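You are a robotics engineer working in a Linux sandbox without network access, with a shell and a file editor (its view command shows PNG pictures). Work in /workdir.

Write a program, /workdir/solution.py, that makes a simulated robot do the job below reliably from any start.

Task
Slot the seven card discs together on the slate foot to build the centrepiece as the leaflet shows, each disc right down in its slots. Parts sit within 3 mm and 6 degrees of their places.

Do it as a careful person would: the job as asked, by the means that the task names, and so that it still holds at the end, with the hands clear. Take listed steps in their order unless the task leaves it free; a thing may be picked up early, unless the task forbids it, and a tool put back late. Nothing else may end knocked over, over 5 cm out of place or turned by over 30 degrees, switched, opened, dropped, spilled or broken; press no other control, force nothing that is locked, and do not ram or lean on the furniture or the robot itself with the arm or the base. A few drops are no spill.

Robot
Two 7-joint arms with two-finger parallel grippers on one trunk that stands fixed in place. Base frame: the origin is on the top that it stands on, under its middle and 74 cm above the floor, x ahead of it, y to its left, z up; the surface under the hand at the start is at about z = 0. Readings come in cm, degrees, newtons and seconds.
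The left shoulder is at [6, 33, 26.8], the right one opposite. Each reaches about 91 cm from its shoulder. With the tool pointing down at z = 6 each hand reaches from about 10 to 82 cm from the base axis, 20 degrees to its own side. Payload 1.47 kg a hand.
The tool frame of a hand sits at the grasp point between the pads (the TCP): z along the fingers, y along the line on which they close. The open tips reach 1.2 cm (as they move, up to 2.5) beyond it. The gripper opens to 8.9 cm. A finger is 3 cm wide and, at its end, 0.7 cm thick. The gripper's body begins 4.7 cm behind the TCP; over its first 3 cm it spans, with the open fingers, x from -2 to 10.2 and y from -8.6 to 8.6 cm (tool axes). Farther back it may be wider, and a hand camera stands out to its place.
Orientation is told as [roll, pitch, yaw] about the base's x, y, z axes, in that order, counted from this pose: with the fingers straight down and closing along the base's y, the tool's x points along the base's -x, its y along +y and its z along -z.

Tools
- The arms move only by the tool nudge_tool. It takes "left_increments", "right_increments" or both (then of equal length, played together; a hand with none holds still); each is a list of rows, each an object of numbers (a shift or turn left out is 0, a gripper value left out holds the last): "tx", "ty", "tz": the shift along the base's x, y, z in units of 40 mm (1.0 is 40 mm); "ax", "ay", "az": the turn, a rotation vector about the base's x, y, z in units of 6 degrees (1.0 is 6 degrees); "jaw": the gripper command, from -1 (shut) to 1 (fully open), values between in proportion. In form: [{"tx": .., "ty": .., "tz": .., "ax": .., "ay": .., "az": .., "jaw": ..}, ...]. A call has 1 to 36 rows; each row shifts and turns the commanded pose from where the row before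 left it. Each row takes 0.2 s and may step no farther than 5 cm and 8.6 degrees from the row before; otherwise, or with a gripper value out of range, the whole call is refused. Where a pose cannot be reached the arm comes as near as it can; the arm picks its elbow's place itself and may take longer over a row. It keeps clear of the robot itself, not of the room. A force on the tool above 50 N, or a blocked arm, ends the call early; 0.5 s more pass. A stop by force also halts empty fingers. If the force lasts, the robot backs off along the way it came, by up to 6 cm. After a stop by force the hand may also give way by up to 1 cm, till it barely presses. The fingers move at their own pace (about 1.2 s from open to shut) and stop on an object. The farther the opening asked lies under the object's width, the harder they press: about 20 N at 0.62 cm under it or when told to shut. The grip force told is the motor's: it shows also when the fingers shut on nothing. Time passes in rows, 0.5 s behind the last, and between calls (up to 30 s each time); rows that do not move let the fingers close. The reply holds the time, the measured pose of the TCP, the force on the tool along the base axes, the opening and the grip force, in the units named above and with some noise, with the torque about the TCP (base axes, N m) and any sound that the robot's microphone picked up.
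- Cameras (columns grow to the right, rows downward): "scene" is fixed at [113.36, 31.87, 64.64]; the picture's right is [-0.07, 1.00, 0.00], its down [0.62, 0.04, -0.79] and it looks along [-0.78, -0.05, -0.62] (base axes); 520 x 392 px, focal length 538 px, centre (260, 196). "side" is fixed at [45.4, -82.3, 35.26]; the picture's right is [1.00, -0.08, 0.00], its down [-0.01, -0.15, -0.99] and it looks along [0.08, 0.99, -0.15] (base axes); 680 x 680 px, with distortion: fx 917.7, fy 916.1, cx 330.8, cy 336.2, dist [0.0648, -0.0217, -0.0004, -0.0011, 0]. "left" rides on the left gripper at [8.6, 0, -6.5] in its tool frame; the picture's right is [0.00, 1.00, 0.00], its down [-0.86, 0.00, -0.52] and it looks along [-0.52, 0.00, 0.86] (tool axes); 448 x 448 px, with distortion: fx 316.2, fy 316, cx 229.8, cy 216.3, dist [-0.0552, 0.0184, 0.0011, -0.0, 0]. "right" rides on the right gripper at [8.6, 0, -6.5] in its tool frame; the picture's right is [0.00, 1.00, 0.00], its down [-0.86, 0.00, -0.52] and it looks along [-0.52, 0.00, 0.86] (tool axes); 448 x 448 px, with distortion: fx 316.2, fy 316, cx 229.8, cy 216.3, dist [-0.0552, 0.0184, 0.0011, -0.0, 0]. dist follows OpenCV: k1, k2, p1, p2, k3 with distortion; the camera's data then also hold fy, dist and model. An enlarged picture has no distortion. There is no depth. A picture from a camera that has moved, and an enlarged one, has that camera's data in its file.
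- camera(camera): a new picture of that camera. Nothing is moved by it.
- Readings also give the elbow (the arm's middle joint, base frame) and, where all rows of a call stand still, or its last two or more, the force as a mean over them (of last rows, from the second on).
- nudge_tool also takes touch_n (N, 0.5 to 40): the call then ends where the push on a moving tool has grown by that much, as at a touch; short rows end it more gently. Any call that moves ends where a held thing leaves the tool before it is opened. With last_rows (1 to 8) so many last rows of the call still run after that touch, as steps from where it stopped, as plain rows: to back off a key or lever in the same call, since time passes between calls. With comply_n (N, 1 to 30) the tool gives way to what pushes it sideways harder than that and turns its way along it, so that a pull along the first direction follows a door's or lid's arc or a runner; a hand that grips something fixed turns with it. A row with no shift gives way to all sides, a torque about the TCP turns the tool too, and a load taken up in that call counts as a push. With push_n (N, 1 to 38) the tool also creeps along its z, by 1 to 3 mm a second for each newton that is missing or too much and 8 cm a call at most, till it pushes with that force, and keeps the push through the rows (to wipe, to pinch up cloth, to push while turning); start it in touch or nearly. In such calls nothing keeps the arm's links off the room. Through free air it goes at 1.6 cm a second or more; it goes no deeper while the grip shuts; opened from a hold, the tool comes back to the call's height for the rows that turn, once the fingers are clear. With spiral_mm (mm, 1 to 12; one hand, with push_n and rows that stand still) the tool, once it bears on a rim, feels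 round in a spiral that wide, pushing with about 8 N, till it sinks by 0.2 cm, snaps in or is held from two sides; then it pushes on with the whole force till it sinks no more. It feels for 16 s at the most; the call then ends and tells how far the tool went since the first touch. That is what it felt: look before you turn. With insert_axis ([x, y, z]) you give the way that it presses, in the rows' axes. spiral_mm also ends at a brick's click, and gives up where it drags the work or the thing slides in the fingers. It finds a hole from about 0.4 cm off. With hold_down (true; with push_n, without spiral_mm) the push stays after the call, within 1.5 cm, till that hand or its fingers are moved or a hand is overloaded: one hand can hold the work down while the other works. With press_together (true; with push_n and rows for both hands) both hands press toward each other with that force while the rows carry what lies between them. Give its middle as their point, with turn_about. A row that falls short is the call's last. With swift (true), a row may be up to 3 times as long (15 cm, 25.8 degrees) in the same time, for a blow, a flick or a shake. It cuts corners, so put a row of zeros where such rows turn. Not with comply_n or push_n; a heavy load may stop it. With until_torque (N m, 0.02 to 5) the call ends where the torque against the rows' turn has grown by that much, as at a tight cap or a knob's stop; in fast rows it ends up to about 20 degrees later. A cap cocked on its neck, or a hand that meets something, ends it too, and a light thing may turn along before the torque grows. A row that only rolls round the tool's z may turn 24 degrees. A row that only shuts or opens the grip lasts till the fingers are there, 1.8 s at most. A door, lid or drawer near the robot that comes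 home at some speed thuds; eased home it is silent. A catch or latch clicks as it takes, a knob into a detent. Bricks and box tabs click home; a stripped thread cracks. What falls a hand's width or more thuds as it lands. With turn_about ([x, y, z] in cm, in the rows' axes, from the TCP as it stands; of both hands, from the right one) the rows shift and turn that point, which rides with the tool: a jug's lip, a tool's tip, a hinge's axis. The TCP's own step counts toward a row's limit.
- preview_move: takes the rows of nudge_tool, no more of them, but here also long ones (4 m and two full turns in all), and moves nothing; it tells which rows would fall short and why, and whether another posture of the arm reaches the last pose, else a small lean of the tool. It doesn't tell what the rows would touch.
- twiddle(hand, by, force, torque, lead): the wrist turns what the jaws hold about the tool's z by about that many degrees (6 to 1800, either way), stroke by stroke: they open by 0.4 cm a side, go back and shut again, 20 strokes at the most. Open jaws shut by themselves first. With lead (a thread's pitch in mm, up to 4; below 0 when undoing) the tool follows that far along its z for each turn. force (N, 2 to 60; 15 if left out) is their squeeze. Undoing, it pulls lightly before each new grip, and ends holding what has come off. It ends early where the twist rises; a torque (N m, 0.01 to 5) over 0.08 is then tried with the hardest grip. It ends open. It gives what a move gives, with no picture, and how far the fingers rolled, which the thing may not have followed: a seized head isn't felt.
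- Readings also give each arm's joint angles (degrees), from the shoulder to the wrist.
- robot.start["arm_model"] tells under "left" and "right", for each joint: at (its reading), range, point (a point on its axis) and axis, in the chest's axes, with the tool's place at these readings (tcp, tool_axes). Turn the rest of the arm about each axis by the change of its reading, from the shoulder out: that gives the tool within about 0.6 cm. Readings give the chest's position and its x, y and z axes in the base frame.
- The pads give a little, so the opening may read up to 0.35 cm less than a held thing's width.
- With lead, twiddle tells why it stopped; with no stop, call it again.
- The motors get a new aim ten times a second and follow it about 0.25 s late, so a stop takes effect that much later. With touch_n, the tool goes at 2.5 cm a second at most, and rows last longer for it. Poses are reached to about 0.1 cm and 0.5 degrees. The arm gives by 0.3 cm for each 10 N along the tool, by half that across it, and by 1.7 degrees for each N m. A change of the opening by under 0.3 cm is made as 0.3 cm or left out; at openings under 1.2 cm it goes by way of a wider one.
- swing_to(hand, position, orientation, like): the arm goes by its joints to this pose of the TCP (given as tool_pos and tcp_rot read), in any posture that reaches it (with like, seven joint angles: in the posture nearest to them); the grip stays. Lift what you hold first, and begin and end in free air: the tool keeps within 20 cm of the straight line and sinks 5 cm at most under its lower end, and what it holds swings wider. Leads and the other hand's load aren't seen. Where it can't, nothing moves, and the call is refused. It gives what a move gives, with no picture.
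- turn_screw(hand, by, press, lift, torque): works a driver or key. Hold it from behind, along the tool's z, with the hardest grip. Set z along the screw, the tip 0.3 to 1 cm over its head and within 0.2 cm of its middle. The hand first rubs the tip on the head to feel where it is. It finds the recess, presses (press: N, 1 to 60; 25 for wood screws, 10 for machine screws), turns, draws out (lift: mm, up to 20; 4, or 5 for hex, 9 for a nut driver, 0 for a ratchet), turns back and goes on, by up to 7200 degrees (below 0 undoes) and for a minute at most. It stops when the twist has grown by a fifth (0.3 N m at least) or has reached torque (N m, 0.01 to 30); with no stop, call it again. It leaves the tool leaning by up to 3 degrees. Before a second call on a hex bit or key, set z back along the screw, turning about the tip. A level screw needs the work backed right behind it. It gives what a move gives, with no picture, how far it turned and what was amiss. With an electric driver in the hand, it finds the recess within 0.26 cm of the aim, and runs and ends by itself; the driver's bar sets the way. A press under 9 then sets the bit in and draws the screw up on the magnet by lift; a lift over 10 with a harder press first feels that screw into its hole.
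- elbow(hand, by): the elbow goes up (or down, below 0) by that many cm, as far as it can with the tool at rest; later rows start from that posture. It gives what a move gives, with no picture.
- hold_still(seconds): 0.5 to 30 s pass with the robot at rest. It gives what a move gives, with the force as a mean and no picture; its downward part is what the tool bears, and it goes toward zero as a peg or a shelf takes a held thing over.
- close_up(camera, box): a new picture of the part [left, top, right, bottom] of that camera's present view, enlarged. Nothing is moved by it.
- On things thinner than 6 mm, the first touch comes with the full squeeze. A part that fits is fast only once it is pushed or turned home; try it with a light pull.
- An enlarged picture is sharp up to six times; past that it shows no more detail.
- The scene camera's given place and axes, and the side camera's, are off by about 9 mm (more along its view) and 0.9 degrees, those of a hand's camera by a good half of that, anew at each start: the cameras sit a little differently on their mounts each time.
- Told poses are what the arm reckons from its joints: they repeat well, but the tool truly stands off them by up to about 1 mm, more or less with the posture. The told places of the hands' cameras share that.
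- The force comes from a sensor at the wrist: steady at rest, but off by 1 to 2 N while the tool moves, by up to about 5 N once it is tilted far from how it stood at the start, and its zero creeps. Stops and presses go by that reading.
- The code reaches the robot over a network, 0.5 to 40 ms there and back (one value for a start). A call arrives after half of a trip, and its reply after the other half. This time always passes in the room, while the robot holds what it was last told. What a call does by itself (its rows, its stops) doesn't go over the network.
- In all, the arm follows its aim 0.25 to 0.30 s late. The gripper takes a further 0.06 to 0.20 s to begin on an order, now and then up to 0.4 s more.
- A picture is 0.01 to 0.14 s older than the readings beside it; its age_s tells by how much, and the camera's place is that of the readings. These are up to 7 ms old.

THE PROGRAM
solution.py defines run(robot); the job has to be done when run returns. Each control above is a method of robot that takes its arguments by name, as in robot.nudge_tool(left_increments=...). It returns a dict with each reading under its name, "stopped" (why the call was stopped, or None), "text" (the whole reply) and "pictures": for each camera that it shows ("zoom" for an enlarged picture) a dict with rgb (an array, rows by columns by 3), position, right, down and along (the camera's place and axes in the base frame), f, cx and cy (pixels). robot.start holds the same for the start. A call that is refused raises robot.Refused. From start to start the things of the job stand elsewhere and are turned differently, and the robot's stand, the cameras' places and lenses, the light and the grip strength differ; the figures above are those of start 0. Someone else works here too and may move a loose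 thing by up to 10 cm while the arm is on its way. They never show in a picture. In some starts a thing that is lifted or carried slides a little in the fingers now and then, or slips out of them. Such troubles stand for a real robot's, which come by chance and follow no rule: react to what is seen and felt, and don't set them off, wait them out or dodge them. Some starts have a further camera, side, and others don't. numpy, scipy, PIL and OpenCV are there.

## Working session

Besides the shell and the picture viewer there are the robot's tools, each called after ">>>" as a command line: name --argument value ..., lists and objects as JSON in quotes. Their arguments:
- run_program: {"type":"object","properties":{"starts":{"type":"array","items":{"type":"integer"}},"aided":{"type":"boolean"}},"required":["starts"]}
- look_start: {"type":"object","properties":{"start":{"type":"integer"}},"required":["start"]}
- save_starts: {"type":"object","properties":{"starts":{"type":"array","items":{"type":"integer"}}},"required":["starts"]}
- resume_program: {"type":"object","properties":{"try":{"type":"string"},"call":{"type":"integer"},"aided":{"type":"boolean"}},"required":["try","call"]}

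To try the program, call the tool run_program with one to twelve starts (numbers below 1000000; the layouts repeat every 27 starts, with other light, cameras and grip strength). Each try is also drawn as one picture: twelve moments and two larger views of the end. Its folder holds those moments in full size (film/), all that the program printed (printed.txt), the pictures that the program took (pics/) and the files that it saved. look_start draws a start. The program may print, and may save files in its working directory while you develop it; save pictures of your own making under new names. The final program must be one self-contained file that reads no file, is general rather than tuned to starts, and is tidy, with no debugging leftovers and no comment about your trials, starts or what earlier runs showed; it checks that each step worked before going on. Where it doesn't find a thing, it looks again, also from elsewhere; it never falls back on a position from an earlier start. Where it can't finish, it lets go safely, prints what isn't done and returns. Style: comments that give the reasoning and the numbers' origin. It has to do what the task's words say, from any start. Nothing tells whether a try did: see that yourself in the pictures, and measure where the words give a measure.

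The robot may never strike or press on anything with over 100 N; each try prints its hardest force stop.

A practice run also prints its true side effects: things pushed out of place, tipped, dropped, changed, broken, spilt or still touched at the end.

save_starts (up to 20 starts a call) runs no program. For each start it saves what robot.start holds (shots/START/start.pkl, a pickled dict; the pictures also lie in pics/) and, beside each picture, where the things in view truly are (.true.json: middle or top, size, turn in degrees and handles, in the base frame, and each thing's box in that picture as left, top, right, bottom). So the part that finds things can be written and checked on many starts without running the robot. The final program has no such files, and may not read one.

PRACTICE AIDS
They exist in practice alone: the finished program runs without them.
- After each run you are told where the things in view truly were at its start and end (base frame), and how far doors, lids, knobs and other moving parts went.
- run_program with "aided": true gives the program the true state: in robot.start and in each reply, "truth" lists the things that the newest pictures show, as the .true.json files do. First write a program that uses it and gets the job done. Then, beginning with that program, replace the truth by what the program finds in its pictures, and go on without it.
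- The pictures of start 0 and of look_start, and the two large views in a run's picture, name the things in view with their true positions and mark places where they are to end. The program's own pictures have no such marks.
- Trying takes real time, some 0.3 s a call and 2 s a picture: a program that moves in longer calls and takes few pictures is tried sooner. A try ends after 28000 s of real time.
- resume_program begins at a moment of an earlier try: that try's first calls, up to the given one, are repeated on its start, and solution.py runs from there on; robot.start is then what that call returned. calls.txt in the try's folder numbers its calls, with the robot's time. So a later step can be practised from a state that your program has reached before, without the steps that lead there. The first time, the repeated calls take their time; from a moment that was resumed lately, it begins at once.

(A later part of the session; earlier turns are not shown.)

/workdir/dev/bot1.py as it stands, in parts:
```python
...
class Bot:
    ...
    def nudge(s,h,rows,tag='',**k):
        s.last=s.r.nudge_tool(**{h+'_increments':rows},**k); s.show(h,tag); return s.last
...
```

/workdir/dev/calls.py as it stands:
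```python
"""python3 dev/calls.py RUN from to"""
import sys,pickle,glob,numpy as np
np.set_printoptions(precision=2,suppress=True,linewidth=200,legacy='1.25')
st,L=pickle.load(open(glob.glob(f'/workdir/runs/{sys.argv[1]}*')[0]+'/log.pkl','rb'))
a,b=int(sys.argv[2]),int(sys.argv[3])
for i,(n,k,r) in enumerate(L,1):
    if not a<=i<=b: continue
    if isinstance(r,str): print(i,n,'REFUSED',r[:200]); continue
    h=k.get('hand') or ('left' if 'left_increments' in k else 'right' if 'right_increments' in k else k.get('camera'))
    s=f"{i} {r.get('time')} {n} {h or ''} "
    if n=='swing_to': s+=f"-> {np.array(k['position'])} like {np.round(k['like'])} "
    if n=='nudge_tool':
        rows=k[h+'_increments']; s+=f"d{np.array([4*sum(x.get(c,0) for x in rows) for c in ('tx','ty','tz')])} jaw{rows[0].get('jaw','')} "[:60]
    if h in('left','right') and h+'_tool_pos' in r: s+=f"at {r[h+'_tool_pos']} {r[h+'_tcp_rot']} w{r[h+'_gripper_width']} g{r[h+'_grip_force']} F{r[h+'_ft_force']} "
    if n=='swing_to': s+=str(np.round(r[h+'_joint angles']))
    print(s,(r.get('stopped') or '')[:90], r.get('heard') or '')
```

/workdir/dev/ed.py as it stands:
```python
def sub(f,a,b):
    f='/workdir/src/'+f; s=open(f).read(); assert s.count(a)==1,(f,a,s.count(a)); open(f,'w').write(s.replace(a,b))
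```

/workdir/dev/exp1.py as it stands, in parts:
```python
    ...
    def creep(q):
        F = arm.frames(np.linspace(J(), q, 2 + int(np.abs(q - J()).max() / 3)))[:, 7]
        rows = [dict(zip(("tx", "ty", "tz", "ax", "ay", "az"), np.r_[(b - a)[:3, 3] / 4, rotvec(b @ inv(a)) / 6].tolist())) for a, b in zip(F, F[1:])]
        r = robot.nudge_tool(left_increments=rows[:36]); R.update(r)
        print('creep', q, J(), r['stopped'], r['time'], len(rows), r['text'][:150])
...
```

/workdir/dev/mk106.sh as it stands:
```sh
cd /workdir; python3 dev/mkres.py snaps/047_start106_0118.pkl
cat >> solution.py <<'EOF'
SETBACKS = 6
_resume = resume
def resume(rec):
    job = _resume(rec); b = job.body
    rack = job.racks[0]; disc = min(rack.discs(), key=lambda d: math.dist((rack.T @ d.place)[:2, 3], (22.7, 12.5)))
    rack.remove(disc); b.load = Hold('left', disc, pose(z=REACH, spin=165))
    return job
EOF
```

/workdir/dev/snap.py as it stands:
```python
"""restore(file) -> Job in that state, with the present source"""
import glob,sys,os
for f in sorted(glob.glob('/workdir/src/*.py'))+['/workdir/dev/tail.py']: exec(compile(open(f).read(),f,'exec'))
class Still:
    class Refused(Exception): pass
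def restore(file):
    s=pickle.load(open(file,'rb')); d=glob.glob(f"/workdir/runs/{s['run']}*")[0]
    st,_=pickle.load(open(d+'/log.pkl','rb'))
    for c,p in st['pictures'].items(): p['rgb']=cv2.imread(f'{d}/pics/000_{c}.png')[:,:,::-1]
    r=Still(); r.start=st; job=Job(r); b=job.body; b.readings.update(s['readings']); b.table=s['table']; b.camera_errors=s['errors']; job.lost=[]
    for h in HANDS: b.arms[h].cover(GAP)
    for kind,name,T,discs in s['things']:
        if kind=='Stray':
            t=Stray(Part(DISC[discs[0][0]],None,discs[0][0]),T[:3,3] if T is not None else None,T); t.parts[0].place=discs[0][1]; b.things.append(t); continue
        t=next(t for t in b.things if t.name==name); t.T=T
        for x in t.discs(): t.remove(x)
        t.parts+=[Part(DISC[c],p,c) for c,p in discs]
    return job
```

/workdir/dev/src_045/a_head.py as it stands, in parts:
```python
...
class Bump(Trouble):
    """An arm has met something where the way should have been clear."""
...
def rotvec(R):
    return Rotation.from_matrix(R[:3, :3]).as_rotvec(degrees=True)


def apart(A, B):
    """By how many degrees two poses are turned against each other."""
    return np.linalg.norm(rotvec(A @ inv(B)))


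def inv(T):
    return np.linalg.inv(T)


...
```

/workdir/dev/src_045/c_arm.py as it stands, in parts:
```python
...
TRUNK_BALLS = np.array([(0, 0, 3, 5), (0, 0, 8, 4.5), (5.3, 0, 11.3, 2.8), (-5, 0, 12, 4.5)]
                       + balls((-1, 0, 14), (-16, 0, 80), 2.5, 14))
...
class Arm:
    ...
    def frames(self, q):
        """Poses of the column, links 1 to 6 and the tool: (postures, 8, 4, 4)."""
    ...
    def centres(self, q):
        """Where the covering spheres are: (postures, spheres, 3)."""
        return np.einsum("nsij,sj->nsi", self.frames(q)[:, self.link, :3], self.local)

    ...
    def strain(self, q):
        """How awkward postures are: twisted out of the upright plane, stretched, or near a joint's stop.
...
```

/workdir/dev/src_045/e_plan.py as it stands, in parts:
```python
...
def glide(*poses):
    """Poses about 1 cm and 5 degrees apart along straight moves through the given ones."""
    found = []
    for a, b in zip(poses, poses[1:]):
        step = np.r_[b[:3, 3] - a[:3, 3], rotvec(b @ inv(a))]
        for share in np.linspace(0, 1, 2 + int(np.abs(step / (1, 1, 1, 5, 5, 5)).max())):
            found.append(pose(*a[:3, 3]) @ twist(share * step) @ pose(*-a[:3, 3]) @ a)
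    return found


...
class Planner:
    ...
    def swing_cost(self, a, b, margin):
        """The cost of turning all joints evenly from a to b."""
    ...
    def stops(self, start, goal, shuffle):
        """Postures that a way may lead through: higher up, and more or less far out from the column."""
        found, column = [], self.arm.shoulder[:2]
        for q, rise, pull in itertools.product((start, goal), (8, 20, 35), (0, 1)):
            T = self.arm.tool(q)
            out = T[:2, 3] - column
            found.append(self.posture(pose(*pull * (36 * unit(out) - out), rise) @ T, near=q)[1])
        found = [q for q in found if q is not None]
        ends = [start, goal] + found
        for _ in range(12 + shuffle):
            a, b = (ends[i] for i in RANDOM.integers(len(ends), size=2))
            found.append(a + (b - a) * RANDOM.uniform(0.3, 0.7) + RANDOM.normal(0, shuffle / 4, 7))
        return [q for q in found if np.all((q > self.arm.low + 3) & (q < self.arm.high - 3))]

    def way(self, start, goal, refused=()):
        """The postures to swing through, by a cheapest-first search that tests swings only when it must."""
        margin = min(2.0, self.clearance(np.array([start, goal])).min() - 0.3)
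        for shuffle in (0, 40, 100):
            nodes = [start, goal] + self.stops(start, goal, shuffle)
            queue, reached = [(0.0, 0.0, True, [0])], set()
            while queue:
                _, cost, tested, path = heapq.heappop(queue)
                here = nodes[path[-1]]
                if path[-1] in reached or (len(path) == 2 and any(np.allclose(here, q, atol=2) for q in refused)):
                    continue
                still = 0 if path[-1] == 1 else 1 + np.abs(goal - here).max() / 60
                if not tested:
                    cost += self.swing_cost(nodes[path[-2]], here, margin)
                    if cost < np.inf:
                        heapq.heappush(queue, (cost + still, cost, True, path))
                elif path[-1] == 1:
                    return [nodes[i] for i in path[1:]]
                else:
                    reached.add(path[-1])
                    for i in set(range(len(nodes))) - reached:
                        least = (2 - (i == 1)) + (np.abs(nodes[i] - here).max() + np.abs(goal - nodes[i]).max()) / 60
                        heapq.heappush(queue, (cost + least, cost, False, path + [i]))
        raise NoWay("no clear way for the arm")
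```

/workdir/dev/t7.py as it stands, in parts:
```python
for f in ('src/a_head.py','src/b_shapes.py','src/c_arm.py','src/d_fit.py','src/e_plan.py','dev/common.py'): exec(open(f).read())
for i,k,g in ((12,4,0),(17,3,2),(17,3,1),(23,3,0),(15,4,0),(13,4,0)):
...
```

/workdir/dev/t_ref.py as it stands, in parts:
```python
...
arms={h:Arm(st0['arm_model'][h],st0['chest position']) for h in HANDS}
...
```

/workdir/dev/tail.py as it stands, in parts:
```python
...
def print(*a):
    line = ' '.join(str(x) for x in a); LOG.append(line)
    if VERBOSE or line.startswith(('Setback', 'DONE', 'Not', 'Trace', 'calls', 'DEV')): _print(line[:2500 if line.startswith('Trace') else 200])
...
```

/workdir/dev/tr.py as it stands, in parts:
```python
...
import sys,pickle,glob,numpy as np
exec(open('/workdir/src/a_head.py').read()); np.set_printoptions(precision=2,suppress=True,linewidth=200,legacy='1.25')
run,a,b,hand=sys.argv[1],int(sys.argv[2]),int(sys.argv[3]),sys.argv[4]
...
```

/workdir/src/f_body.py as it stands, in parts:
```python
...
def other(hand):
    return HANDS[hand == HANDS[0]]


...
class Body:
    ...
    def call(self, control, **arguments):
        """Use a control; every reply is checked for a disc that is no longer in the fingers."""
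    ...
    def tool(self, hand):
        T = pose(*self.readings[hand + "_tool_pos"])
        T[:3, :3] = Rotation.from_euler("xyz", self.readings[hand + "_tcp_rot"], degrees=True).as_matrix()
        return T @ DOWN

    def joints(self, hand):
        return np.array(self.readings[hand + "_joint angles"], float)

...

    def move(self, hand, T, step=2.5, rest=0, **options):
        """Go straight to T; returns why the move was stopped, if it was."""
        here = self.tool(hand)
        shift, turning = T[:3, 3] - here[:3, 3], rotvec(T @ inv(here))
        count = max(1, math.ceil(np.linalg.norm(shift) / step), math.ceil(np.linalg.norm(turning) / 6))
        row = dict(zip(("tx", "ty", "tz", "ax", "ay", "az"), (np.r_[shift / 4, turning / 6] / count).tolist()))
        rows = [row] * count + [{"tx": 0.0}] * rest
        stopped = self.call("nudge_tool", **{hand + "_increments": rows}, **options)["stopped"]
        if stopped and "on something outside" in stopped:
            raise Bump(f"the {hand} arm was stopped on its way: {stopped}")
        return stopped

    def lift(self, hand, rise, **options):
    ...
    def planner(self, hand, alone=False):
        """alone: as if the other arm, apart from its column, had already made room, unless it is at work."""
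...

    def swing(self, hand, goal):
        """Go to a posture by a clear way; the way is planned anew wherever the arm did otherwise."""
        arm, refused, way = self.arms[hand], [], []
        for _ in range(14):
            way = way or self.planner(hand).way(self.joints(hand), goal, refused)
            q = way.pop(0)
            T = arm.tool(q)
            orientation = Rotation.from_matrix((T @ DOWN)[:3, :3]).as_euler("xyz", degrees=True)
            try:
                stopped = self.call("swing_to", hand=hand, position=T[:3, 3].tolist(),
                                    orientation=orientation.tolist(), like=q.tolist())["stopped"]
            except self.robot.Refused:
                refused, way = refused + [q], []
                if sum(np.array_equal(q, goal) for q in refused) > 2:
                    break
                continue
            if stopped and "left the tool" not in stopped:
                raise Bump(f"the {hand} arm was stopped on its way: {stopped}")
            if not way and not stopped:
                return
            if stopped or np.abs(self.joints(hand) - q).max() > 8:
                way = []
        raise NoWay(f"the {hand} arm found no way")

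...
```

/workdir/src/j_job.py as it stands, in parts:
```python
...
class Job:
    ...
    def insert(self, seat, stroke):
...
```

```bash
cd /workdir; cp -r src dev/src_046; python3 - <<'EOF'
import sys; sys.path.insert(0,'dev')
from ed import sub
sub('f_body.py','''    def move(self, hand, T, step=2.5, rest=0, **options):
        """Go straight to T; returns why the move was stopped, if it was."""
        here = self.tool(hand)
        shift, turning = T[:3, 3] - here[:3, 3], rotvec(T @ inv(here))
        count = max(1, math.ceil(np.linalg.norm(shift) / step), math.ceil(np.linalg.norm(turning) / 6))
        row = dict(zip(("tx", "ty", "tz", "ax", "ay", "az"), (np.r_[shift / 4, turning / 6] / count).tolist()))
        rows = [row] * count + [{"tx": 0.0}] * rest
        stopped = self.call("nudge_tool", **{hand + "_increments": rows}, **options)["stopped"]
        if stopped and "on something outside" in stopped:
            raise Bump(f"the {hand} arm was stopped on its way: {stopped}")
        return stopped
''','''    def nudge(self, hand, strides, **options):
        """Play shifts and turns as rows, whose units are 4 cm and 6 degrees; returns why they were stopped, if they were."""
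        rows = [dict(zip(("tx", "ty", "tz", "ax", "ay", "az"), (row / (4, 4, 4, 6, 6, 6)).tolist())) for row in strides]
        stopped = self.call("nudge_tool", **{hand + "_increments": rows}, **options)["stopped"]
        if stopped and "on something outside" in stopped:
            raise Bump(f"the {hand} arm was stopped on its way: {stopped}")
        return stopped

    def move(self, hand, T, step=2.5, rest=0, **options):
        """Go straight to T, and stand still for `rest` rows."""
        whole = stride(self.tool(hand), T)
        count = max(1, math.ceil(np.linalg.norm(whole[:3]) / step), math.ceil(np.linalg.norm(whole[3:]) / 6))
        return self.nudge(hand, [whole / count] * count + [np.zeros(6)] * rest, **options)
''')
sub('a_head.py','''def apart(A, B):''','''def stride(A, B):
    """The shift and the rotation vector that lead from one pose to another."""
    return np.r_[B[:3, 3] - A[:3, 3], rotvec(B @ inv(A))]


def apart(A, B):''')
sub('e_plan.py','''        step = np.r_[b[:3, 3] - a[:3, 3], rotvec(b @ inv(a))]
''','''        step = stride(a, b)
''')
sub('f_body.py','''            except self.robot.Refused:
                refused, way = refused + [q], []
                if sum(np.array_equal(q, goal) for q in refused) > 2:
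                    break
                continue
''','''            except self.robot.Refused:
                # With a load, swing_to turns down some ways that are clear; after two others, rows do a part of the way.
                refused, way = refused + [q], []
                if len(refused) > 2:
                    refused = []
                    self.creep(hand, self.planner(hand).way(self.joints(hand), goal)[0])
                continue
''')
sub('f_body.py','''    def swing(self, hand, goal):''','''    def creep(self, hand, goal):
        """Lead the tool along the first 45 degrees of a swing, in small rows; the joints follow within about 10."""
        start = self.joints(hand)
        travel = max(np.abs(goal - start).max(), 1.5)
        shares = np.arange(0, min(travel, 45) + 0.1, 1.5) / travel
        path = self.arms[hand].frames(start + np.outer(shares, goal - start))[:, 7]
        self.nudge(hand, [stride(a, b) for a, b in zip(path, path[1:])])
        print("   crept", start.round(), goal.round(), (self.joints(hand) - start - shares[-1] * (goal - start)).round())  #D

    def swing(self, hand, goal):''')
sub('f_body.py','''        for _ in range(14):
            way = way or''','''        for _ in range(24):
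            way = way or''')
sub('e_plan.py','''                    cost += self.swing_cost(nodes[path[-2]], here, margin)
''','''                    cost += self.swing_cost(nodes[path[-2]], here, margin) + (path[-1] != 1) * self.arm.strain(here[None])[0] / 10
''')
EOF
sed -i 's/spin=165/spin=195/' dev/mk106.sh; sh dev/mk106.sh; python3 -c "import solution"; grep -n "def swing" -A32 src/f_body.py | head -60
```

```text
214:    def swing(self, hand, goal):
215-        """Go to a posture by a clear way; the way is planned anew wherever the arm did otherwise."""
216-        arm, refused, way = self.arms[hand], [], []
217-        for _ in range(24):
218-            way = way or self.planner(hand).way(self.joints(hand), goal, refused)
219-            q = way.pop(0)
220-            T = arm.tool(q)
221-            orientation = Rotation.from_matrix((T @ DOWN)[:3, :3]).as_euler("xyz", degrees=True)
222-            try:
223-                stopped = self.call("swing_to", hand=hand, position=T[:3, 3].tolist(),
224-                                    orientation=orientation.tolist(), like=q.tolist())["stopped"]
225-            except self.robot.Refused:
226-                # With a load, swing_to turns down some ways that are clear; after two others, rows do a part of the way.
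227-                refused, way = refused + [q], []
228-                if len(refused) > 2:
229-                    refused = []
230-                    self.creep(hand, self.planner(hand).way(self.joints(hand), goal)[0])
231-                continue
232-            if stopped and "left the tool" not in stopped:
233-                raise Bump(f"the {hand} arm was stopped on its way: {stopped}")
234-            if not way and not stopped:
235-                return
236-            if stopped or np.abs(self.joints(hand) - q).max() > 8:
237-                way = []
238-        raise NoWay(f"the {hand} arm found no way")
239-
240-    def make_room(self, hand, postures):
241-        """Move the other arm aside if it is close to any of these postures."""
242-        idle, arm = self.arms[other(hand)], self.arms[hand]
243-        used, radii = arm.centres(postures).reshape(-1, 3), np.tile(arm.radii, len(postures))
244-        movable = idle.link >= 2
245-
246-        def crowding(q):
```

```bash
cd /workdir; python3 - <<'EOF'
import sys; sys.path.insert(0,'dev')
from ed import sub
sub('f_body.py','''                # With a load, swing_to turns down some ways that are clear; after two others, rows do a part of the way.
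                refused, way = refused + [q], []
                if len(refused) > 2:
                    refused = []
                    self.creep(hand, self.planner(hand).way(self.joints(hand), goal)[0])
                continue
''','''                # With a load, swing_to turns down some ways that are clear; of every third, rows do a part instead.
                refused, way = refused + [q], []
                if len(refused) == 3:
                    refused = []
                    self.creep(hand, q)
                continue
''')
sub('e_plan.py','''                if path[-1] in reached or (len(path) == 2 and any(np.allclose(here, q, atol=2) for q in refused)):
                    continue
''','''                if path[-1] in reached:
                    continue
''')
sub('e_plan.py','''                    cost += self.swing_cost(nodes[path[-2]], here, margin) + (path[-1] != 1) * self.arm.strain(here[None])[0] / 10
''','''                    cost += self.swing_cost(nodes[path[-2]], here, margin) + tolls[path[-1]]
                    cost += 10 * (len(path) == 2 and any(np.allclose(here, q, atol=10) for q in [start, *refused] if path[-1] != 1 or q is not start))
''')
EOF
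grep -n "def way" -A28 src/e_plan.py
```

```text
150:    def way(self, start, goal, refused=()):
151-        """The postures to swing through, by a cheapest-first search that tests swings only when it must."""
152-        margin = min(2.0, self.clearance(np.array([start, goal])).min() - 0.3)
153-        for shuffle in (0, 40, 100):
154-            nodes = [start, goal] + self.stops(start, goal, shuffle)
155-            queue, reached = [(0.0, 0.0, True, [0])], set()
156-            while queue:
157-                _, cost, tested, path = heapq.heappop(queue)
158-                here = nodes[path[-1]]
159-                if path[-1] in reached:
160-                    continue
161-                still = 0 if path[-1] == 1 else 1 + np.abs(goal - here).max() / 60
162-                if not tested:
163-                    cost += self.swing_cost(nodes[path[-2]], here, margin) + tolls[path[-1]]
164-                    cost += 10 * (len(path) == 2 and any(np.allclose(here, q, atol=10) for q in [start, *refused] if path[-1] != 1 or q is not start))
165-                    if cost < np.inf:
166-                        heapq.heappush(queue, (cost + still, cost, True, path))
167-                elif path[-1] == 1:
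168-                    return [nodes[i] for i in path[1:]]
169-                else:
170-                    reached.add(path[-1])
171-                    for i in set(range(len(nodes))) - reached:
172-                        least = (2 - (i == 1)) + (np.abs(nodes[i] - here).max() + np.abs(goal - nodes[i]).max()) / 60
173-                        heapq.heappush(queue, (cost + least, cost, False, path + [i]))
174-        raise NoWay("no clear way for the arm")
```

```bash
cd /workdir; python3 - <<'EOF'
import sys; sys.path.insert(0,'dev')
from ed import sub
sub('e_plan.py','''                    cost += self.swing_cost(nodes[path[-2]], here, margin) + tolls[path[-1]]
                    cost += 10 * (len(path) == 2 and any(np.allclose(here, q, atol=10) for q in [start, *refused] if path[-1] != 1 or q is not start))
''','''                    cost += self.swing_cost(nodes[path[-2]], here, margin)
                    # Awkward stops are shunned, and so are first swings like those that the robot has refused.
                    cost += 0 if path[-1] == 1 else self.arm.strain(here[None])[0] / 10
                    cost += 10 * (len(path) == 2 and any(np.allclose(here, q, atol=5) for q in refused))
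''')
sub('e_plan.py','''        return [q for q in found if np.all((q > self.arm.low + 3) & (q < self.arm.high - 3))]
''','''        return [q for q in found if np.all((q > self.arm.low + 3) & (q < self.arm.high - 3)) and np.abs(q - start).max() > 3]
''')
EOF
sh dev/mk106.sh; python3 -c "import solution"
```

```text
(no output)
```

>>> resume_program --try "046_start106" --call 143 --aided true

```text
start 106: the program ran to its end; ended at 982 s after 481 calls; force stops 0; side effects: none; picture: runs/053_start106/film.png
truly, at the start (base frame, cm): slate foot middle [19.6, -11.4, 2.8], turned -71.0 degrees; slotted disc middle [17.3, 13.0, 4.2], turned -95.0 degrees; slotted disc middle [27.9, -24.7, 4.2], turned -64.0 degrees; slotted disc middle [22.7, 12.5, 4.2], turned -95.0 degrees; slotted disc middle [18.0, -29.5, 4.2], turned -64.0 degrees; slotted disc middle [11.8, 13.5, 4.2], turned -95.0 degrees; slotted disc middle [23.0, -27.1, 4.2], turned -64.0 degrees; slotted disc middle [28.2, 12.1, 4.2], turned -95.0 degrees; leaflet middle [53.1, -3.9, 13.3], turned -89.0 degrees; disc rack middle [23.0, -27.2, 0.8], turned -64.0 degrees; disc rack middle [20.0, 12.7, 0.8], turned -95.0 degrees
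truly, at the end (base frame, cm): slate foot middle [19.6, -11.4, 2.8], turned -71.0 degrees; slotted disc middle [19.0, -9.5, 5.6], turned -161.0 degrees; slotted disc middle [20.3, -13.3, 5.6], turned 20.0 degrees; slotted disc middle [21.6, -10.7, 9.2], turned 110.0 degrees; slotted disc middle [18.0, -29.5, 4.2], turned -64.0 degrees; slotted disc middle [11.8, 13.5, 4.2], turned -95.0 degrees; slotted disc middle [23.0, -27.1, 4.2], turned -64.0 degrees; slotted disc middle [28.2, 12.1, 4.2], turned -95.0 degrees; disc rack middle [23.0, -27.2, 0.8], turned -64.0 degrees; leaflet middle [53.1, -3.9, 13.3], turned -89.0 degrees; disc rack middle [20.0, 12.7, 0.8], turned -95.0 degrees
Setback: a grey disc has slipped out of the fingers
DEV at call 4 209.0
Setback: the loose grey disc was not found
DEV at call 193 500.5
Setback: a grey disc had to be shifted
DEV at call 260 610.9
Setback: a grey disc had to be shifted
DEV at call 358 782.2
DONE 982.0
calls 481 cpu 177
```

```bash
cd /workdir; head -120 runs/053_start106/full.txt | cut -c1-200; python3 dev/calls.py 053 1 8
```

```text
   REFUSED swing_to it found no way there; nothing moved
   REFUSED swing_to it found no way there; nothing moved
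   REFUSED swing_to it found no way there; nothing moved
   STOPPED 4 nudge_tool stopped in row 22 (left hand): the held thing left the tool; the commanded pose is now the measured one
Setback: a grey disc has slipped out of the fingers
DEV at call 4 209.0
   REFUSED swing_to it found no way there; nothing moved
seek (0, 0) 0.01 [ 14.57 -10.23   6.71] [ 0.2   0.9  -0.38]
[0] trace
seek (0, 0) 0.09 [ 20.88 -14.29   4.55] [ 0.08 -0.66  0.74]
[1] trace
   closer 0.14 [ 20.88 -14.67   4.63] [ 0.13 -0.73  0.67]
[2] trace
   closer 0.16 [ 19.62 -14.75   3.99] [-0.18  0.61 -0.77]
[3] trace
   spins [(13, -66), (-167, -64), (1, -87), (-180, -90)]
[4] stray [ 19.51 -15.01   2.73] [  13.7 -168.8  -37.8] support [0.46, 0.25] 236 (array([-0.19,  0.77, -0.61]), 0.26)
   closer 0.14 [ 20.74 -14.71   4.38] [ 0.16 -0.73  0.66]
[5] trace
   spins [(167, -296), (-13, -296), (4, -287), (131, -295)]
[6] stray [ 20.04 -15.09   3.83] [-169.3    4.6   35.5] support [0.34, 0.11, 0.27] 575 (array([ 0.15, -0.8 ,  0.58]), 0.16)
   closer 0.16 [ 19.33 -14.62   3.87] [ 0.08  0.65 -0.76]
[7] trace
   spins [(164, -199), (-16, -204), (172, -251), (-8, -247)]
[8] stray [ 20.3  -15.23   3.13] [ 10.9 176.2 -37.2] support [0.4, 0.35, 0.27] 609 (array([-0.15,  0.78, -0.6 ]), 0.36)
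seek [ 0. 18.] 0.08 [ 47.65 -27.34   2.44] [-0.21 -0.78  0.59]
[9] trace
   closer 0.41 [ 44.04 -24.13   4.36] [-0.79 -0.26  0.56]
[10] trace
   closer 0.47 [ 43.78 -24.98   4.74] [-0.5  -0.69  0.53]
[11] trace
   spins [(176, -221), (-4, -222), (46, -256), (-134, -260)]
[12] stray [ 43.93 -24.44   3.85] [ 122.7 -170.5   39.2] support [0.26, 0.39] 609 (array([-0.65, -0.42,  0.63]), 0.27)
   closer 1.98 [ 51.87 -25.33  17.09] [ 0.15  0.66 -0.74]
[13] trace
   closer 1.85 [ 51.9  -25.42  17.08] [ 0.21  0.71 -0.67]
[14] trace
seek [18.  0.] 1.12 [ 48.55 -22.81   1.9 ] [-0.25 -0.22  0.94]
[15] trace
   closer 1.28 [ 54.98 -29.55  18.  ] [ 0.07 -0.4   0.91]
[16] trace
seek [  0. -18.] 1.02 [ 54.99 -22.35   2.38] [-0.16 -0.56  0.81]
[17] trace
   closer 0.22 [ 54.71 -22.42   2.89] [-0.66 -0.46  0.59]
[18] trace
   closer 0.23 [ 54.45 -22.22   2.08] [ 0.48  0.18 -0.86]
[19] trace
   spins [(0, 0), (0, 0), (0, 0), (0, 0)]
[20] stray [ 54.45 -22.22   2.08] [-69.8  -0.2 -59.4] support [0.0, 0.0] 0 (array([ 0.48,  0.18, -0.86]), 0.0)
   closer 0.23 [ 54.83 -22.51   2.55] [-0.6  -0.57  0.56]
[21] trace
   spins [(0, 0), (0, 0), (0, 0), (0, 0)]
[22] stray [ 54.83 -22.51   2.55] [133.3   0.1  34. ] support [0.0, 0.0, 0.0] 0 (array([-0.6 , -0.57,  0.56]), 0.0)
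   closer 0.22 [ 54.88 -22.13   2.  ] [-0.42 -0.28  0.86]
[23] trace
   spins [(0, 0), (0, 0), (0, 0), (0, 0)]
[24] stray [ 54.88 -22.13   2.  ] [123.5   0.1  59.7] support [0.0, 0.0, 0.0] 0 (array([-0.42, -0.28,  0.86]), 0.0)
   swing off 82 [  94.   -1.    0.   93.    0.   88. -116.] [-16.   0.  16.  -0.   0.   0.   0.]
seek [-18.  -0.] 0.58 [ 48.53 -22.78   1.9 ] [-0.23 -0.2   0.95]
[25] trace
   closer 0.08 [ 43.52 -24.48   4.79] [-0.73 -0.43  0.54]
[26] trace
   closer 0.41 [ 48.38 -27.5   15.11] [-0.26  0.88 -0.4 ]
[27] trace
   closer 0.19 [ 51.6  -25.47   6.92] [ 0.11  0.97 -0.22]
[28] trace
   closer 0.19 [ 52.15 -25.66   8.3 ] [-0.16 -0.95  0.27]
[29] trace
   spins [(44, -2), (-136, -2), (8, -6), (24, -4)]
[30] stray [ 51.78 -25.95   8.19] [165.4  44.7  10.9] support [0.91, 0.13] 70 (array([-0.25, -0.95,  0.19]), 0.57)
seek [ 0. 38.] 0.4 [ 50.63 -19.08   4.56] [0.59 0.02 0.81]
[31] trace
   closer 0.08 [ 43.96 -29.     5.5 ] [0.73 0.26 0.63]
[32] trace
   closer 0.05 [ 44.05 -24.26   4.28] [-0.84 -0.27  0.48]
[33] trace
seek [24.43 29.11] 0.52 [ 58.84 -21.02  -0.23] [-0.05 -0.01  1.  ]
[34] trace
   closer 0.05 [43.15 12.76  3.41] [ 1.   -0.01  0.1 ]
[35] trace
seek [ 32.91 -19.  ] 0.38 [ 54.45 -16.51   1.13] [ 0.09 -0.31  0.95]
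[36] trace
   closer 0.22 [ 55.31 -17.57  13.81] [-0.7   0.26 -0.66]
[37] trace
   closer 0.2 [ 54.65 -17.93  11.99] [-0.41  0.41 -0.81]
[38] trace
   closer 0.18 [ 56.91 -17.31  13.72] [-0.85  0.29  0.44]
[39] trace
   spins [(0, 0), (0, 0), (0, 0), (0, 0)]
[40] stray [ 56.91 -17.31  13.72] [71.1  0.1 26. ] support [0.0, 0.0] 0 (array([-0.85,  0.29,  0.44]), 0.0)
   closer 0.22 [ 54.86 -16.91  13.14] [-0.74  0.11 -0.66]
[41] trace
   spins [(0, 0), (0, 0), (0, 0), (0, 0)]
[42] stray [ 54.86 -16.91  13.14] [ 81.8   0.2 -41.7] support [0.0, 0.0, 0.0] 0 (array([-0.74,  0.11, -0.66]), 0.0)
seek [-32.91 -19.  ] 0.41 [ 58.04 -24.97   3.84] [-0.34 -0.94  0.08]
[43] trace
   closer 0.73 [ 59.34 -29.62  14.68] [ 0.1   0.5  -0.86]
[44] trace
   closer 0.92 [ 56.82 -25.99   8.16] [ 0.08 -0.53  0.84]
[45] trace
   spins [(-113, -263), (67, -263), (90, -267), (-90, -266)]
[46] stray [ 56.24 -26.05   8.52] [-158.7 -124.2   64.3] support [0.15, 0.21] 407 (array([ 0.16, -0.4 ,  0.9 ]), 0.15)
   closer 1.06 [ 56.87 -25.99   8.34] [-0.38 -0.74  0.56]
[47] trace
   spins [(41, -315), (-139, -311), (133, -342), (-47, -343)]
[48] stray [ 56.31 -25.34   7.5 ] [ 162.6 -143.4   20.7] support [0.05, 0.25, 0.23] 475 (array([-0.28, -0.89,  0.35]), 0.11)
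   closer 1.32 [ 56.85 -25.99   8.41] [-0.1  -0.95  0.29]
[49] trace
   spins [(-61, -736), (119, -730), (110, -716), (-71, -717)]
[50] stray [ 56.28 -26.19   7.49] [-177.6  107.8    7.8] support [0.11, 0.13, 0.12] 946 (array([ 0.04, -0.99,  0.14]), 0.12)
seek [-37.42   6.6 ] 0.6 [ 48.69 -22.65   1.61] [-0.12 -0.26  0.96]
[51] trace
   closer 0.1 [ 35.66 -40.87   3.46] [-0.17  0.95  0.28]
[52] trace
   closer 0.05 [-5.96  1.71  6.18] [ 0.44  0.57 -0.69]
[53] trace
seek [-24.43  29.11] 0.81 [ 52.41 -25.71   8.8 ] [ 0.03 -0.9   0.43]
[54] trace
   closer 0.46 [ 59.02 -29.87  19.34] [-0.02 -0.38  0.92]
[55] trace
1 swing_to REFUSED it found no way there; nothing moved
2 swing_to REFUSED it found no way there; nothing moved
3 swing_to REFUSED it found no way there; nothing moved
4 209.0 nudge_tool left d[ -9.71 -18.47  12.33] jaw at [38.54, -22.44, 44.25] [43.6, -63.1, -107.9] w0.0 g21.8 F[-0.4, 1.1, -1.4]  stopped in row 22 (left hand): the held thing left the tool; the commanded pose is now the thud
5 212.6 swing_to right -> [27.78 -7.25 78.4 ] like [ 25.   4.  15.  16.  15. 116. -23.] at [27.77, -7.23, 78.29] [14.6, 42.8, -99.5] w1.76 g0.1 F[-0.4, -0.2, -0.3] [ 26.   4.  15.  16.  13. 117. -23.]  
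6 swing_to REFUSED it found no way there; nothing moved
7 215.3 swing_to right -> [ 1.5   1.74 69.19] like [ 71.  -9.   6.  51.  27. 114. -19.] at [1.42, 1.71, 69.13] [-9.1, 30.0, -69.9] w1.76 g0.1 F[-0.1, -0.8, -0.2] [ 68.  -9.   8.  52.  28. 114. -20.]  
8 218.0 swing_to right -> [-4.8   9.53 41.93] like [135.  -5. -30.  90.   0.  95.   0.] at [-4.79, 9.53, 41.99] [-2.6, -0.6, -75.0] w1.76 g0.0 F[0.1, 0.1, -0.1] [128.  -5. -24.  90.   1.  95.  -0.]  
```

View /workdir/runs/053_start106/film.png

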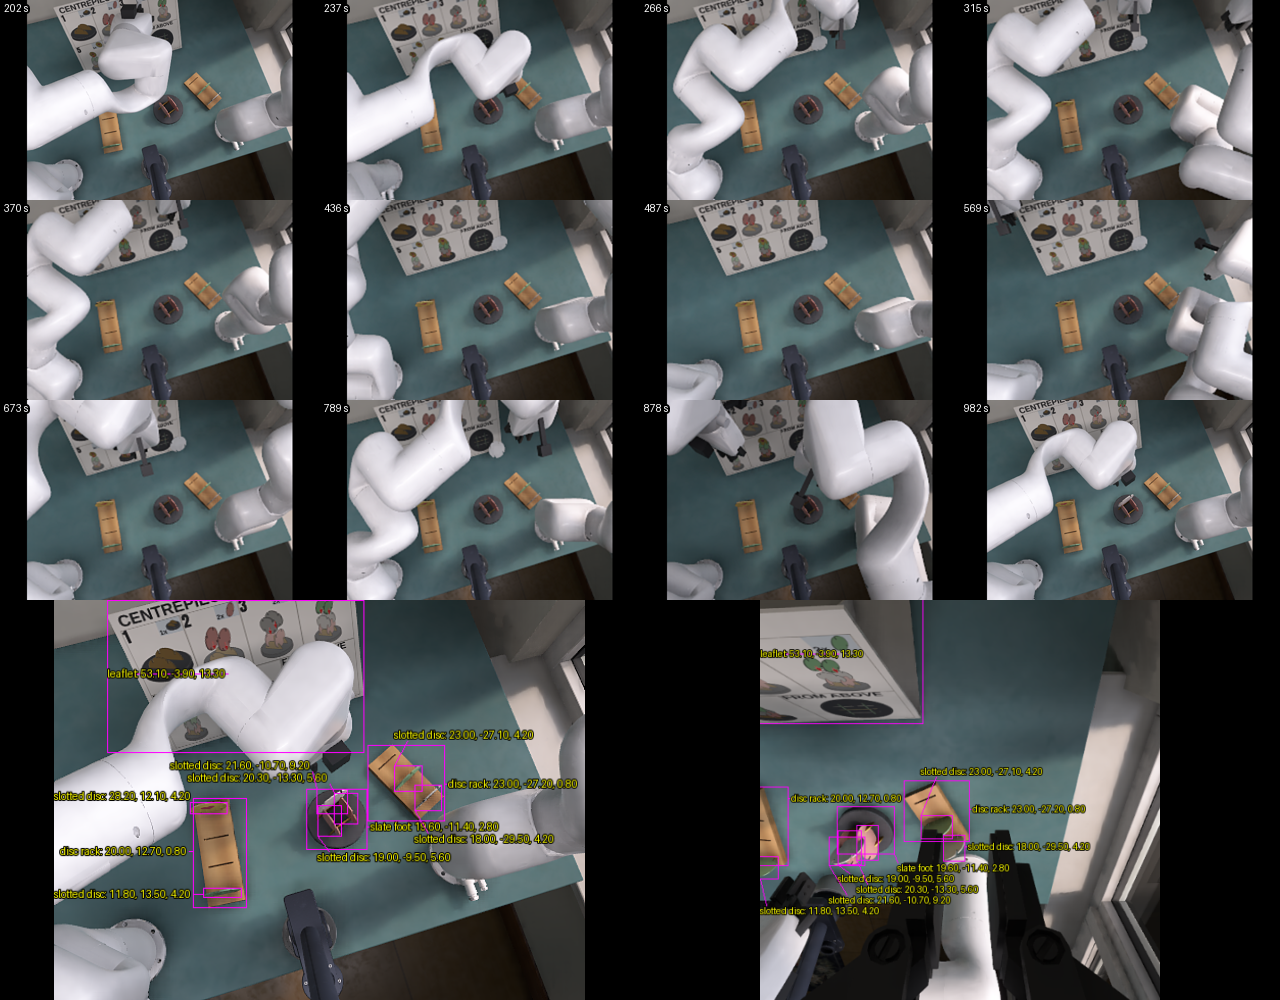

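```bash
cd /workdir; cat > dev/t_gap.py <<'EOF'
exec(open('/workdir/dev/t_ref.py').read().split("if __name__")[0])
np.set_printoptions(precision=0)
rows=[]
def gaps(h,a,b,qo):
    arm,o=arms[h],arms[other(h)]
    q=np.linspace(a,b,41); C=arm.centres(q); O=o.centres(qo)[0]
    load=C[:,-1]
    g_other=(cdist(load,O)-o.radii).min()-4.2
    g_trunk=(cdist(load,TRUNK_BALLS[:,:3])-TRUNK_BALLS[:,3]).min()-4.2
    own=arm.link<=5
    g_own=(np.linalg.norm(C[:,own]-load[:,None],axis=2)-arm.radii[own]).min()-4.2
    mv=arm.link>=2
    g_arm=((cdist(C[:,mv].reshape(-1,3),O)-o.radii).min(1).reshape(41,-1)-arm.radii[mv]).min()
    return g_other,g_trunk,g_own,g_arm
for d in sorted(glob.glob('/workdir/runs/0[345]*/log.pkl')):
    st,L=pickle.load(open(d,'rb')); R=dict(st)
    if '/050' in d or '/053' in d: R.update({'left_joint angles':[54.0, 5.0, 15.2, 110.5, 110.7, -39.9, 98.0],'right_joint angles':[90.2, -5.4, -89.9, 90.0, -0.5, 95.0, 0.4],'left_grip_force':20,'left_gripper_width':0.23})
    for i,(n,k,r) in enumerate(L):
        if n=='swing_to':
            h=k['hand']; a=np.array(R[h+'_joint angles']); b=np.array(k['like']); load=R[h+'_grip_force']>2 and R[h+'_gripper_width']>0.1
            if load: rows.append((isinstance(r,str),d[14:25],i+1,h[0],a,b,gaps(h,a,b,np.array(R[other(h)+'_joint angles']))))
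        if not isinstance(r,str): R.update(r)
for k,n in enumerate(('load-other','load-trunk','load-own','arm-other')):
    ok=np.array([r[6][k] for r in rows if not r[0]]); bad=np.array([r[6][k] for r in rows if r[0]])
    _print(n,'ok',np.percentile(ok,[0,1,5,10,50]).round(1),'ref',np.percentile(bad,[0,10,50,90,100]).round(1))
for r in rows:
    if r[0]: _print(*r[1:6],' '.join(f'{x:.1f}' for x in r[6]))
EOF
python3 dev/t_gap.py | cut -c1-170; python3 - <<'EOF'
import pickle,numpy as np
st,L=pickle.load(open('/workdir/runs/053_start106/log.pkl','rb'))
print(L[3][2]['text'])
EOF
```

```text
load-other ok [-1.  3.  5.  7. 16.] ref [ 2.  3.  7. 17. 24.]
load-trunk ok [ 1.  2.  4.  5. 15.] ref [ 1.  7. 22. 41. 63.]
load-own ok [ 1.  4.  7. 11. 20.] ref [ 7. 19. 20. 21. 21.]
arm-other ok [-1.  2.  3.  3. 10.] ref [-2.  0.  5. 16. 18.]
030_start26 158 l [ 77.  22.   2. 116.   4.  10.  -7.] [115.  -8. -36. 104.  -0.  90.  88.] 2.9 12.8 20.5 2.2
031_start13 127 r [ 18. -14.  11. 135.  71. 107. -54.] [ 73. -10.   0. 141.   2.  50.  66.] 17.0 2.9 20.5 9.3
031_start13 128 r [ 18. -14.  11. 135.  71. 107. -54.] [ 74.  -9.  -1. 117.   2.  73.  67.] 14.3 9.3 20.5 7.4
031_start13 130 r [ 14. -16.  13. 131.  73. 110. -50.] [ 73. -10.   0. 141.   2.  50.  66.] 16.9 3.6 20.5 8.4
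031_start19 308 r [-35. -22.   1. 157.   4.  45. 113.] [-21. -66.  -9. 165.  47. 102. -88.] 18.1 23.7 6.8 18.1
031_start6/ 336 r [  67.    8.   -0.  144. -150.   69. -100.] [ 56.   5.   1. 132.  -0.  43.  57.] 24.4 18.6 20.5 16.1
031_start6/ 686 r [  48.   35.   17.   74.  -15.   52. -159.] [ 41.  -1.   7. 131.  49.  46. 114.] 15.4 20.6 20.6 10.2
032_start16 98 r [ 51.  -0.  18. 121.  -2.  39. 100.] [  45.    8.   -0.  153.  147.   75. -122.] 7.2 9.6 20.5 7.2
035_start16 66 r [ 49.   8.   5. 111.  42.  60.  92.] [  57.    4.    1.  111.  -19.   35. -114.] 11.1 23.5 20.5 11.1
037_start17 100 r [ 67.   3.  18. 141. -26.   5.  28.] [ 69. -23.   0. 121.  15.  76. -65.] 3.3 12.9 20.5 2.6
038_start1/ 102 l [ 52.  16.  17.  92. -74.   4.  -3.] [70. 27.  1. 90. 17. 64. 84.] 6.8 22.6 20.5 4.2
038_start1/ 103 l [ 52.  16.  17.  92. -74.   4.  -3.] [69. 24.  1. 80. 16. 75. 87.] 5.7 24.7 20.5 3.9
038_start1/ 104 l [ 52.  16.  17.  92. -74.   4.  -3.] [70. 28.  0. 73. 16. 79. 88.] 5.8 26.6 20.5 3.7
038_start1/ 238 l [  76.   22.    1.   96.  -21.   67. -138.] [76. 35. -1. 68.  1. 77. 96.] 6.6 21.7 20.5 0.1
038_start1/ 240 l [  75.   19.    2.   88.  -20.   78. -142.] [76. 35. -1. 68.  1. 77. 96.] 6.6 24.0 20.5 -0.1
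039_start22 298 l [  9.   1.  21. 106. 108.  -1. -74.] [-21. -23.  24. 133.  10.  69. -42.] 19.6 41.4 20.5 17.1
039_start22 299 l [  9.   1.  21. 106. 108.  -1. -74.] [20. 22.  1. 30.  9. 56. 26.] 20.6 62.9 20.6 16.9
039_start22 300 l [  9.   1.  21. 106. 108.  -1. -74.] [-16. -13.  24. 100.  42.  67. -53.] 14.6 55.2 20.5 14.6
039_start22 301 l [  9.   1.  21. 106. 108.  -1. -74.] [  7.  -9.  10. 105.  34.  37. -24.] 19.4 62.3 20.6 17.1
039_start22 302 l [  9.   1.  21. 106. 108.  -1. -74.] [-13. -11.  24. 101.  51.  58. -56.] 14.6 58.2 20.5 14.6
039_start22 303 l [  9.   1.  21. 106. 108.  -1. -74.] [23.  9.  1. 69. 28. 29.  6.] 20.1 62.9 20.6 16.9
039_start22 304 l [  9.   1.  21. 106. 108.  -1. -74.] [ 4.  5. 10. 70.  9. 61. -0.] 18.4 62.9 20.5 17.1
039_start25 158 r [ 78.   2.  -2. 125.   3.  53.  80.] [  42.   17.   -1.  109.   58.  123. -108.] 12.7 2.6 19.1 7.7
039_start25 159 r [ 78.   2.  -2. 125.   3.  53.  80.] [ 40.  12.   1. 104.  63. 129. -97.] 11.7 4.6 17.9 7.7
039_start25 160 r [ 78.   2.  -2. 125.   3.  53.  80.] [ 39.   8.  -0.  93.  75. 135. -78.] 8.5 7.3 16.0 6.9
039_start25 161 r [ 78.   2.  -2. 125.   3.  53.  80.] [ 32.   4.   6.  97.  74. 136. -80.] 10.0 6.8 15.7 7.7
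039_start25 162 r [ 78.   2.  -2. 125.   3.  53.  80.] [ 48.   9. -14.  73.  98. 141. -50.] 5.1 9.1 14.4 5.1
040_start1/ 67 l [  82.   -8.  -16.  110.  -20.   63. -141.] [ 59.  12.  15. 115.  66.  -1. -96.] 1.9 28.5 20.5 1.9
040_start1/ 305 l [  12.   19.  107.   91.   16.   55. -112.] [ 89.  -3. -17. 124.   3.  84. -40.] 9.7 2.5 20.5 6.0
040_start1/ 306 l [  12.   19.  107.   91.   16.   55. -112.] [ 82.  19.   8.  98.  14.  96. 110.] 14.0 0.8 20.5 2.0
040_start1/ 308 l [ 15.  44.  78. 112.  21.  85. -35.] [ 55.  31.  20.  65.  28. 118. 104.] 8.1 0.7 20.1 0.5
040_start23 288 r [ 39.   8.  47. 101. -12. 102.   0.] [-27.  48. 132. 107. -35. 107. -68.] 15.7 7.6 19.4 4.3
040_start23 289 r [ 39.   8.  47. 101. -12. 102.   0.] [ -1.  30. 101.  92. -25. 112. -51.] 14.8 10.0 20.2 3.7
040_start23 290 r [ 39.   8.  47. 101. -12. 102.   0.] [  1.  30. 100.  99. -25. 110. -41.] 14.9 8.8 19.4 3.6
040_start23 291 r [ 39.   8.  47. 101. -12. 102.   0.] [-24.  52. 132. 108. -39. 109. -65.] 15.7 7.0 18.8 4.5
040_start25 337 r [ 69.  10.  14. 124.  -3.  48.  -0.] [-21. -38.  48.  95.  29. 110.  11.] 11.0 8.2 20.5 3.7
041_start24 792 l [ 75.   7.   5.  74.  -0.  99. 117.] [ 80.  27.  -1.  55.   0.  98. 117.] 5.0 19.5 20.5 -0.8
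041_start24 794 l [ 75.   7.   5.  74.  -0.  99. 117.] [ 80.  27.  -1.  55.   0.  98. 117.] 5.0 19.6 20.5 -0.8
041_start24 796 l [ 75.   4.   5.  76.  -0.  99. 117.] [ 80.  27.  -1.  55.   0.  98. 117.] 5.0 18.7 20.5 -0.8
041_start24 818 l [ 47. -36.  -5.  92.  -8. 123.  69.] [ 85.  25.   0.  59.  -0.  96. 132.] 1.5 23.0 19.1 -2.3
041_start24 820 l [ 53. -10.   6.  57.  -2. 132.  96.] [ 85.  25.   0.  59.  -0.  96. 132.] 1.5 22.8 16.9 -2.3
041_start24 822 l [ 74.  15.   4.  58.  -1. 107. 122.] [ 85.  25.   0.  59.  -0.  96. 132.] 1.5 22.8 20.5 -2.3
047_start10 167 r [ 71.   7.  -1. 120.   0.  53. -16.] [-22. -42.  41. 100.  30. 111. -88.] 8.7 14.4 20.0 5.1
047_start10 60 l [  66.   41.    4.   75.  -17.   53. -129.] [70. 37.  1. 79. 15. 65. 84.] 6.9 26.4 20.5 6.4
050_start10 1 l [ 54.   5.  15. 110. 111. -40.  98.] [ 64.  -6.  11. 136.   3.  12.  10.] 6.9 21.8 20.5 6.9
050_start10 2 l [ 54.   5.  15. 110. 111. -40.  98.] [ 63.  -3.   9. 118.  64.  -3.  61.] 8.4 39.6 20.5 8.4
050_start10 3 l [ 54.   5.  15. 110. 111. -40.  98.] [ 63.  -1.   9. 122.  64.  -9.  61.] 8.2 38.7 20.5 8.2
050_start10 4 l [ 54.   5.  15. 110. 111. -40.  98.] [ 53.  -5.   7. 117.  31.  -6.  -2.] 6.4 39.6 20.5 6.4
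050_start10 5 l [ 54.   5.  15. 110. 111. -40.  98.] [ 30. -20.  22. 113.  94.   8.  52.] 13.1 39.6 20.5 13.1
050_start10 6 l [ 54.   5.  15. 110. 111. -40.  98.] [  2. -28.  17. 101.  85.  28. 133.] 16.6 39.6 20.5 16.6
050_start10 7 l [ 54.   5.  15. 110. 111. -40.  98.] [ 54. -17.  13. 106.  68.  -5.  63.] 10.8 39.6 20.5 10.8
050_start10 9 l [ 69. -10.  -1. 108.  66. -22.  72.] [ 76.  -9.  -0. 138.  -3.  36.   8.] 7.2 11.0 20.6 7.2
050_start10 10 l [ 69. -10.  -1. 108.  66. -22.  72.] [ 73. -12.  -1. 118.  35.  11.  42.] 5.9 36.4 20.6 5.9
050_start10 11 l [ 69. -10.  -1. 108.  66. -22.  72.] [ 72. -13.   0. 109.  28.  30.  35.] 2.8 32.2 20.6 2.8
050_start10 12 l [ 69. -10.  -1. 108.  66. -22.  72.] [ 77. -12.  -0. 133.  -2.  43.   7.] 6.9 12.8 20.6 6.9
050_start10 13 l [ 69. -10.  -1. 108.  66. -22.  72.] [ 72.  -9.  -1. 122.  34.   5.  42.] 8.0 36.9 20.6 8.0
050_start10 14 l [ 69. -10.  -1. 108.  66. -22.  72.] [ 77. -14.  -1. 129.  -2.  50.   7.] 5.9 14.6 20.6 5.9
050_start10 15 l [ 69. -10.  -1. 108.  66. -22.  72.] [ 72.  14.   1. 105.  -0.  61.   2.] 5.0 18.1 20.5 5.0
050_start10 16 l [ 69. -10.  -1. 108.  66. -22.  72.] [ 70. -17.   1. 109.  25.  49.  28.] 3.5 26.0 20.6 3.5
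050_start10 17 l [ 69. -10.  -1. 108.  66. -22.  72.] [72. 12.  1. 99. -0. 69.  2.] 3.6 19.7 20.5 3.6
050_start10 19 l [ 69. -10.  -1. 107.  67. -21.  72.] [ 72.  14.   1. 105.  -0.  61.   2.] 5.0 18.1 20.5 5.0
050_start10 20 l [ 69. -10.  -1. 107.  67. -21.  72.] [ 71.  -2.   1. 116.   0.  66.   2.] 5.1 14.1 20.5 5.1
050_start10 21 l [ 69. -10.  -1. 107.  67. -21.  72.] [ 71.  -7.   2. 120.   0.  67.   2.] 5.3 13.0 20.5 5.3
050_start10 22 l [ 69. -10.  -1. 107.  67. -21.  72.] [ 71.   5.   0. 106.  24.  32.  27.] 4.9 35.0 20.6 4.9
050_start10 24 l [ 69. -10.  -1. 107.  67. -21.  72.] [ 72.  14.   1. 105.  -0.  61.   2.] 5.0 18.1 20.5 5.0
050_start10 25 l [ 69. -10.  -1. 107.  67. -21.  72.] [ 35. -10.   4.  95.  33.  78.  30.] 7.4 36.1 20.5 7.4
050_start10 26 l [ 69. -10.  -1. 107.  67. -21.  72.] [ 71.  -1.   1. 101.   1.  80.   1.] 2.4 20.0 20.5 2.4
050_start10 27 l [ 69. -10.  -1. 107.  67. -21.  72.] [45.  5. 17. 92.  9. 40. 60.] 3.1 44.0 20.6 3.1
050_start10 29 l [ 50. -11.  13. 105.  52. -14.  89.] [73. 22. -0. 82.  0. 76.  2.] 2.6 24.7 20.5 2.6
050_start10 31 l [ 50. -11.  12. 105.  52. -15.  89.] [73. 22. -0. 82.  0. 76.  2.] 2.5 24.7 20.5 2.5
050_start10 276 l [  11.   38.   76.  101.  -32.   87. -155.] [ 53.  -4.  32.  80.  -9. 116. -10.] 14.2 13.1 20.5 4.2
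050_start10 277 l [  11.   38.   76.  101.  -32.   87. -155.] [ 50.   2.  33.  87. -12. 108. -13.] 14.1 13.0 20.5 4.5
053_start10 1 l [ 54.   5.  15. 110. 111. -40.  98.] [ 59.   0.  10. 106.  72.  12.  63.] 6.2 39.6 20.5 6.2
053_start10 2 l [ 54.   5.  15. 110. 111. -40.  98.] [ 64.   9.   6. 101.  49.  33.  43.] 4.6 37.4 20.5 4.6
053_start10 3 l [ 54.   5.  15. 110. 111. -40.  98.] [ 59.   1.  11. 106.  74.   9.  65.] 6.2 39.6 20.5 6.2
time: 209.0
left_tool_pos: [38.54, -22.44, 44.25]
left_tcp_rot: [43.6, -63.1, -107.9]
left_ft_force: [-0.4, 1.1, -1.4]
left_moment: [-0.25, -0.07, -0.03]
left_gripper_width: 0.0
left_grip_force: 21.8
left_joint angles: [53.1, 2.2, 16.6, 107.5, 87.4, -8.4, 75.7]
left_elbow: [8.5, 27.19, 55.91]
right_tool_pos: [41.93, -33.88, 58.45]
right_tcp_rot: [-5.2, -5.0, -179.4]
right_ft_force: [-0.1, -0.1, 0.1]
right_moment: [0.0, -0.03, -0.02]
right_gripper_width: 1.76
right_grip_force: 0.0
right_joint angles: [-2.3, 12.2, -5.5, 34.0, 8.6, 139.2, -1.9]
right_elbow: [17.29, -33.9, 54.3]
left joints allow a turn about the tool's z of: [250.0, -100.0]
chest position: [-0.01, -0.03, 26.79]
chest axes: [[1.0, 0.0, 0.0], [0.0, 1.0, 0.0], [0.0, 0.0, 1.0]]
heard: thud
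stopped in row 22 (left hand): the held thing left the tool; the commanded pose is now the measured one
```

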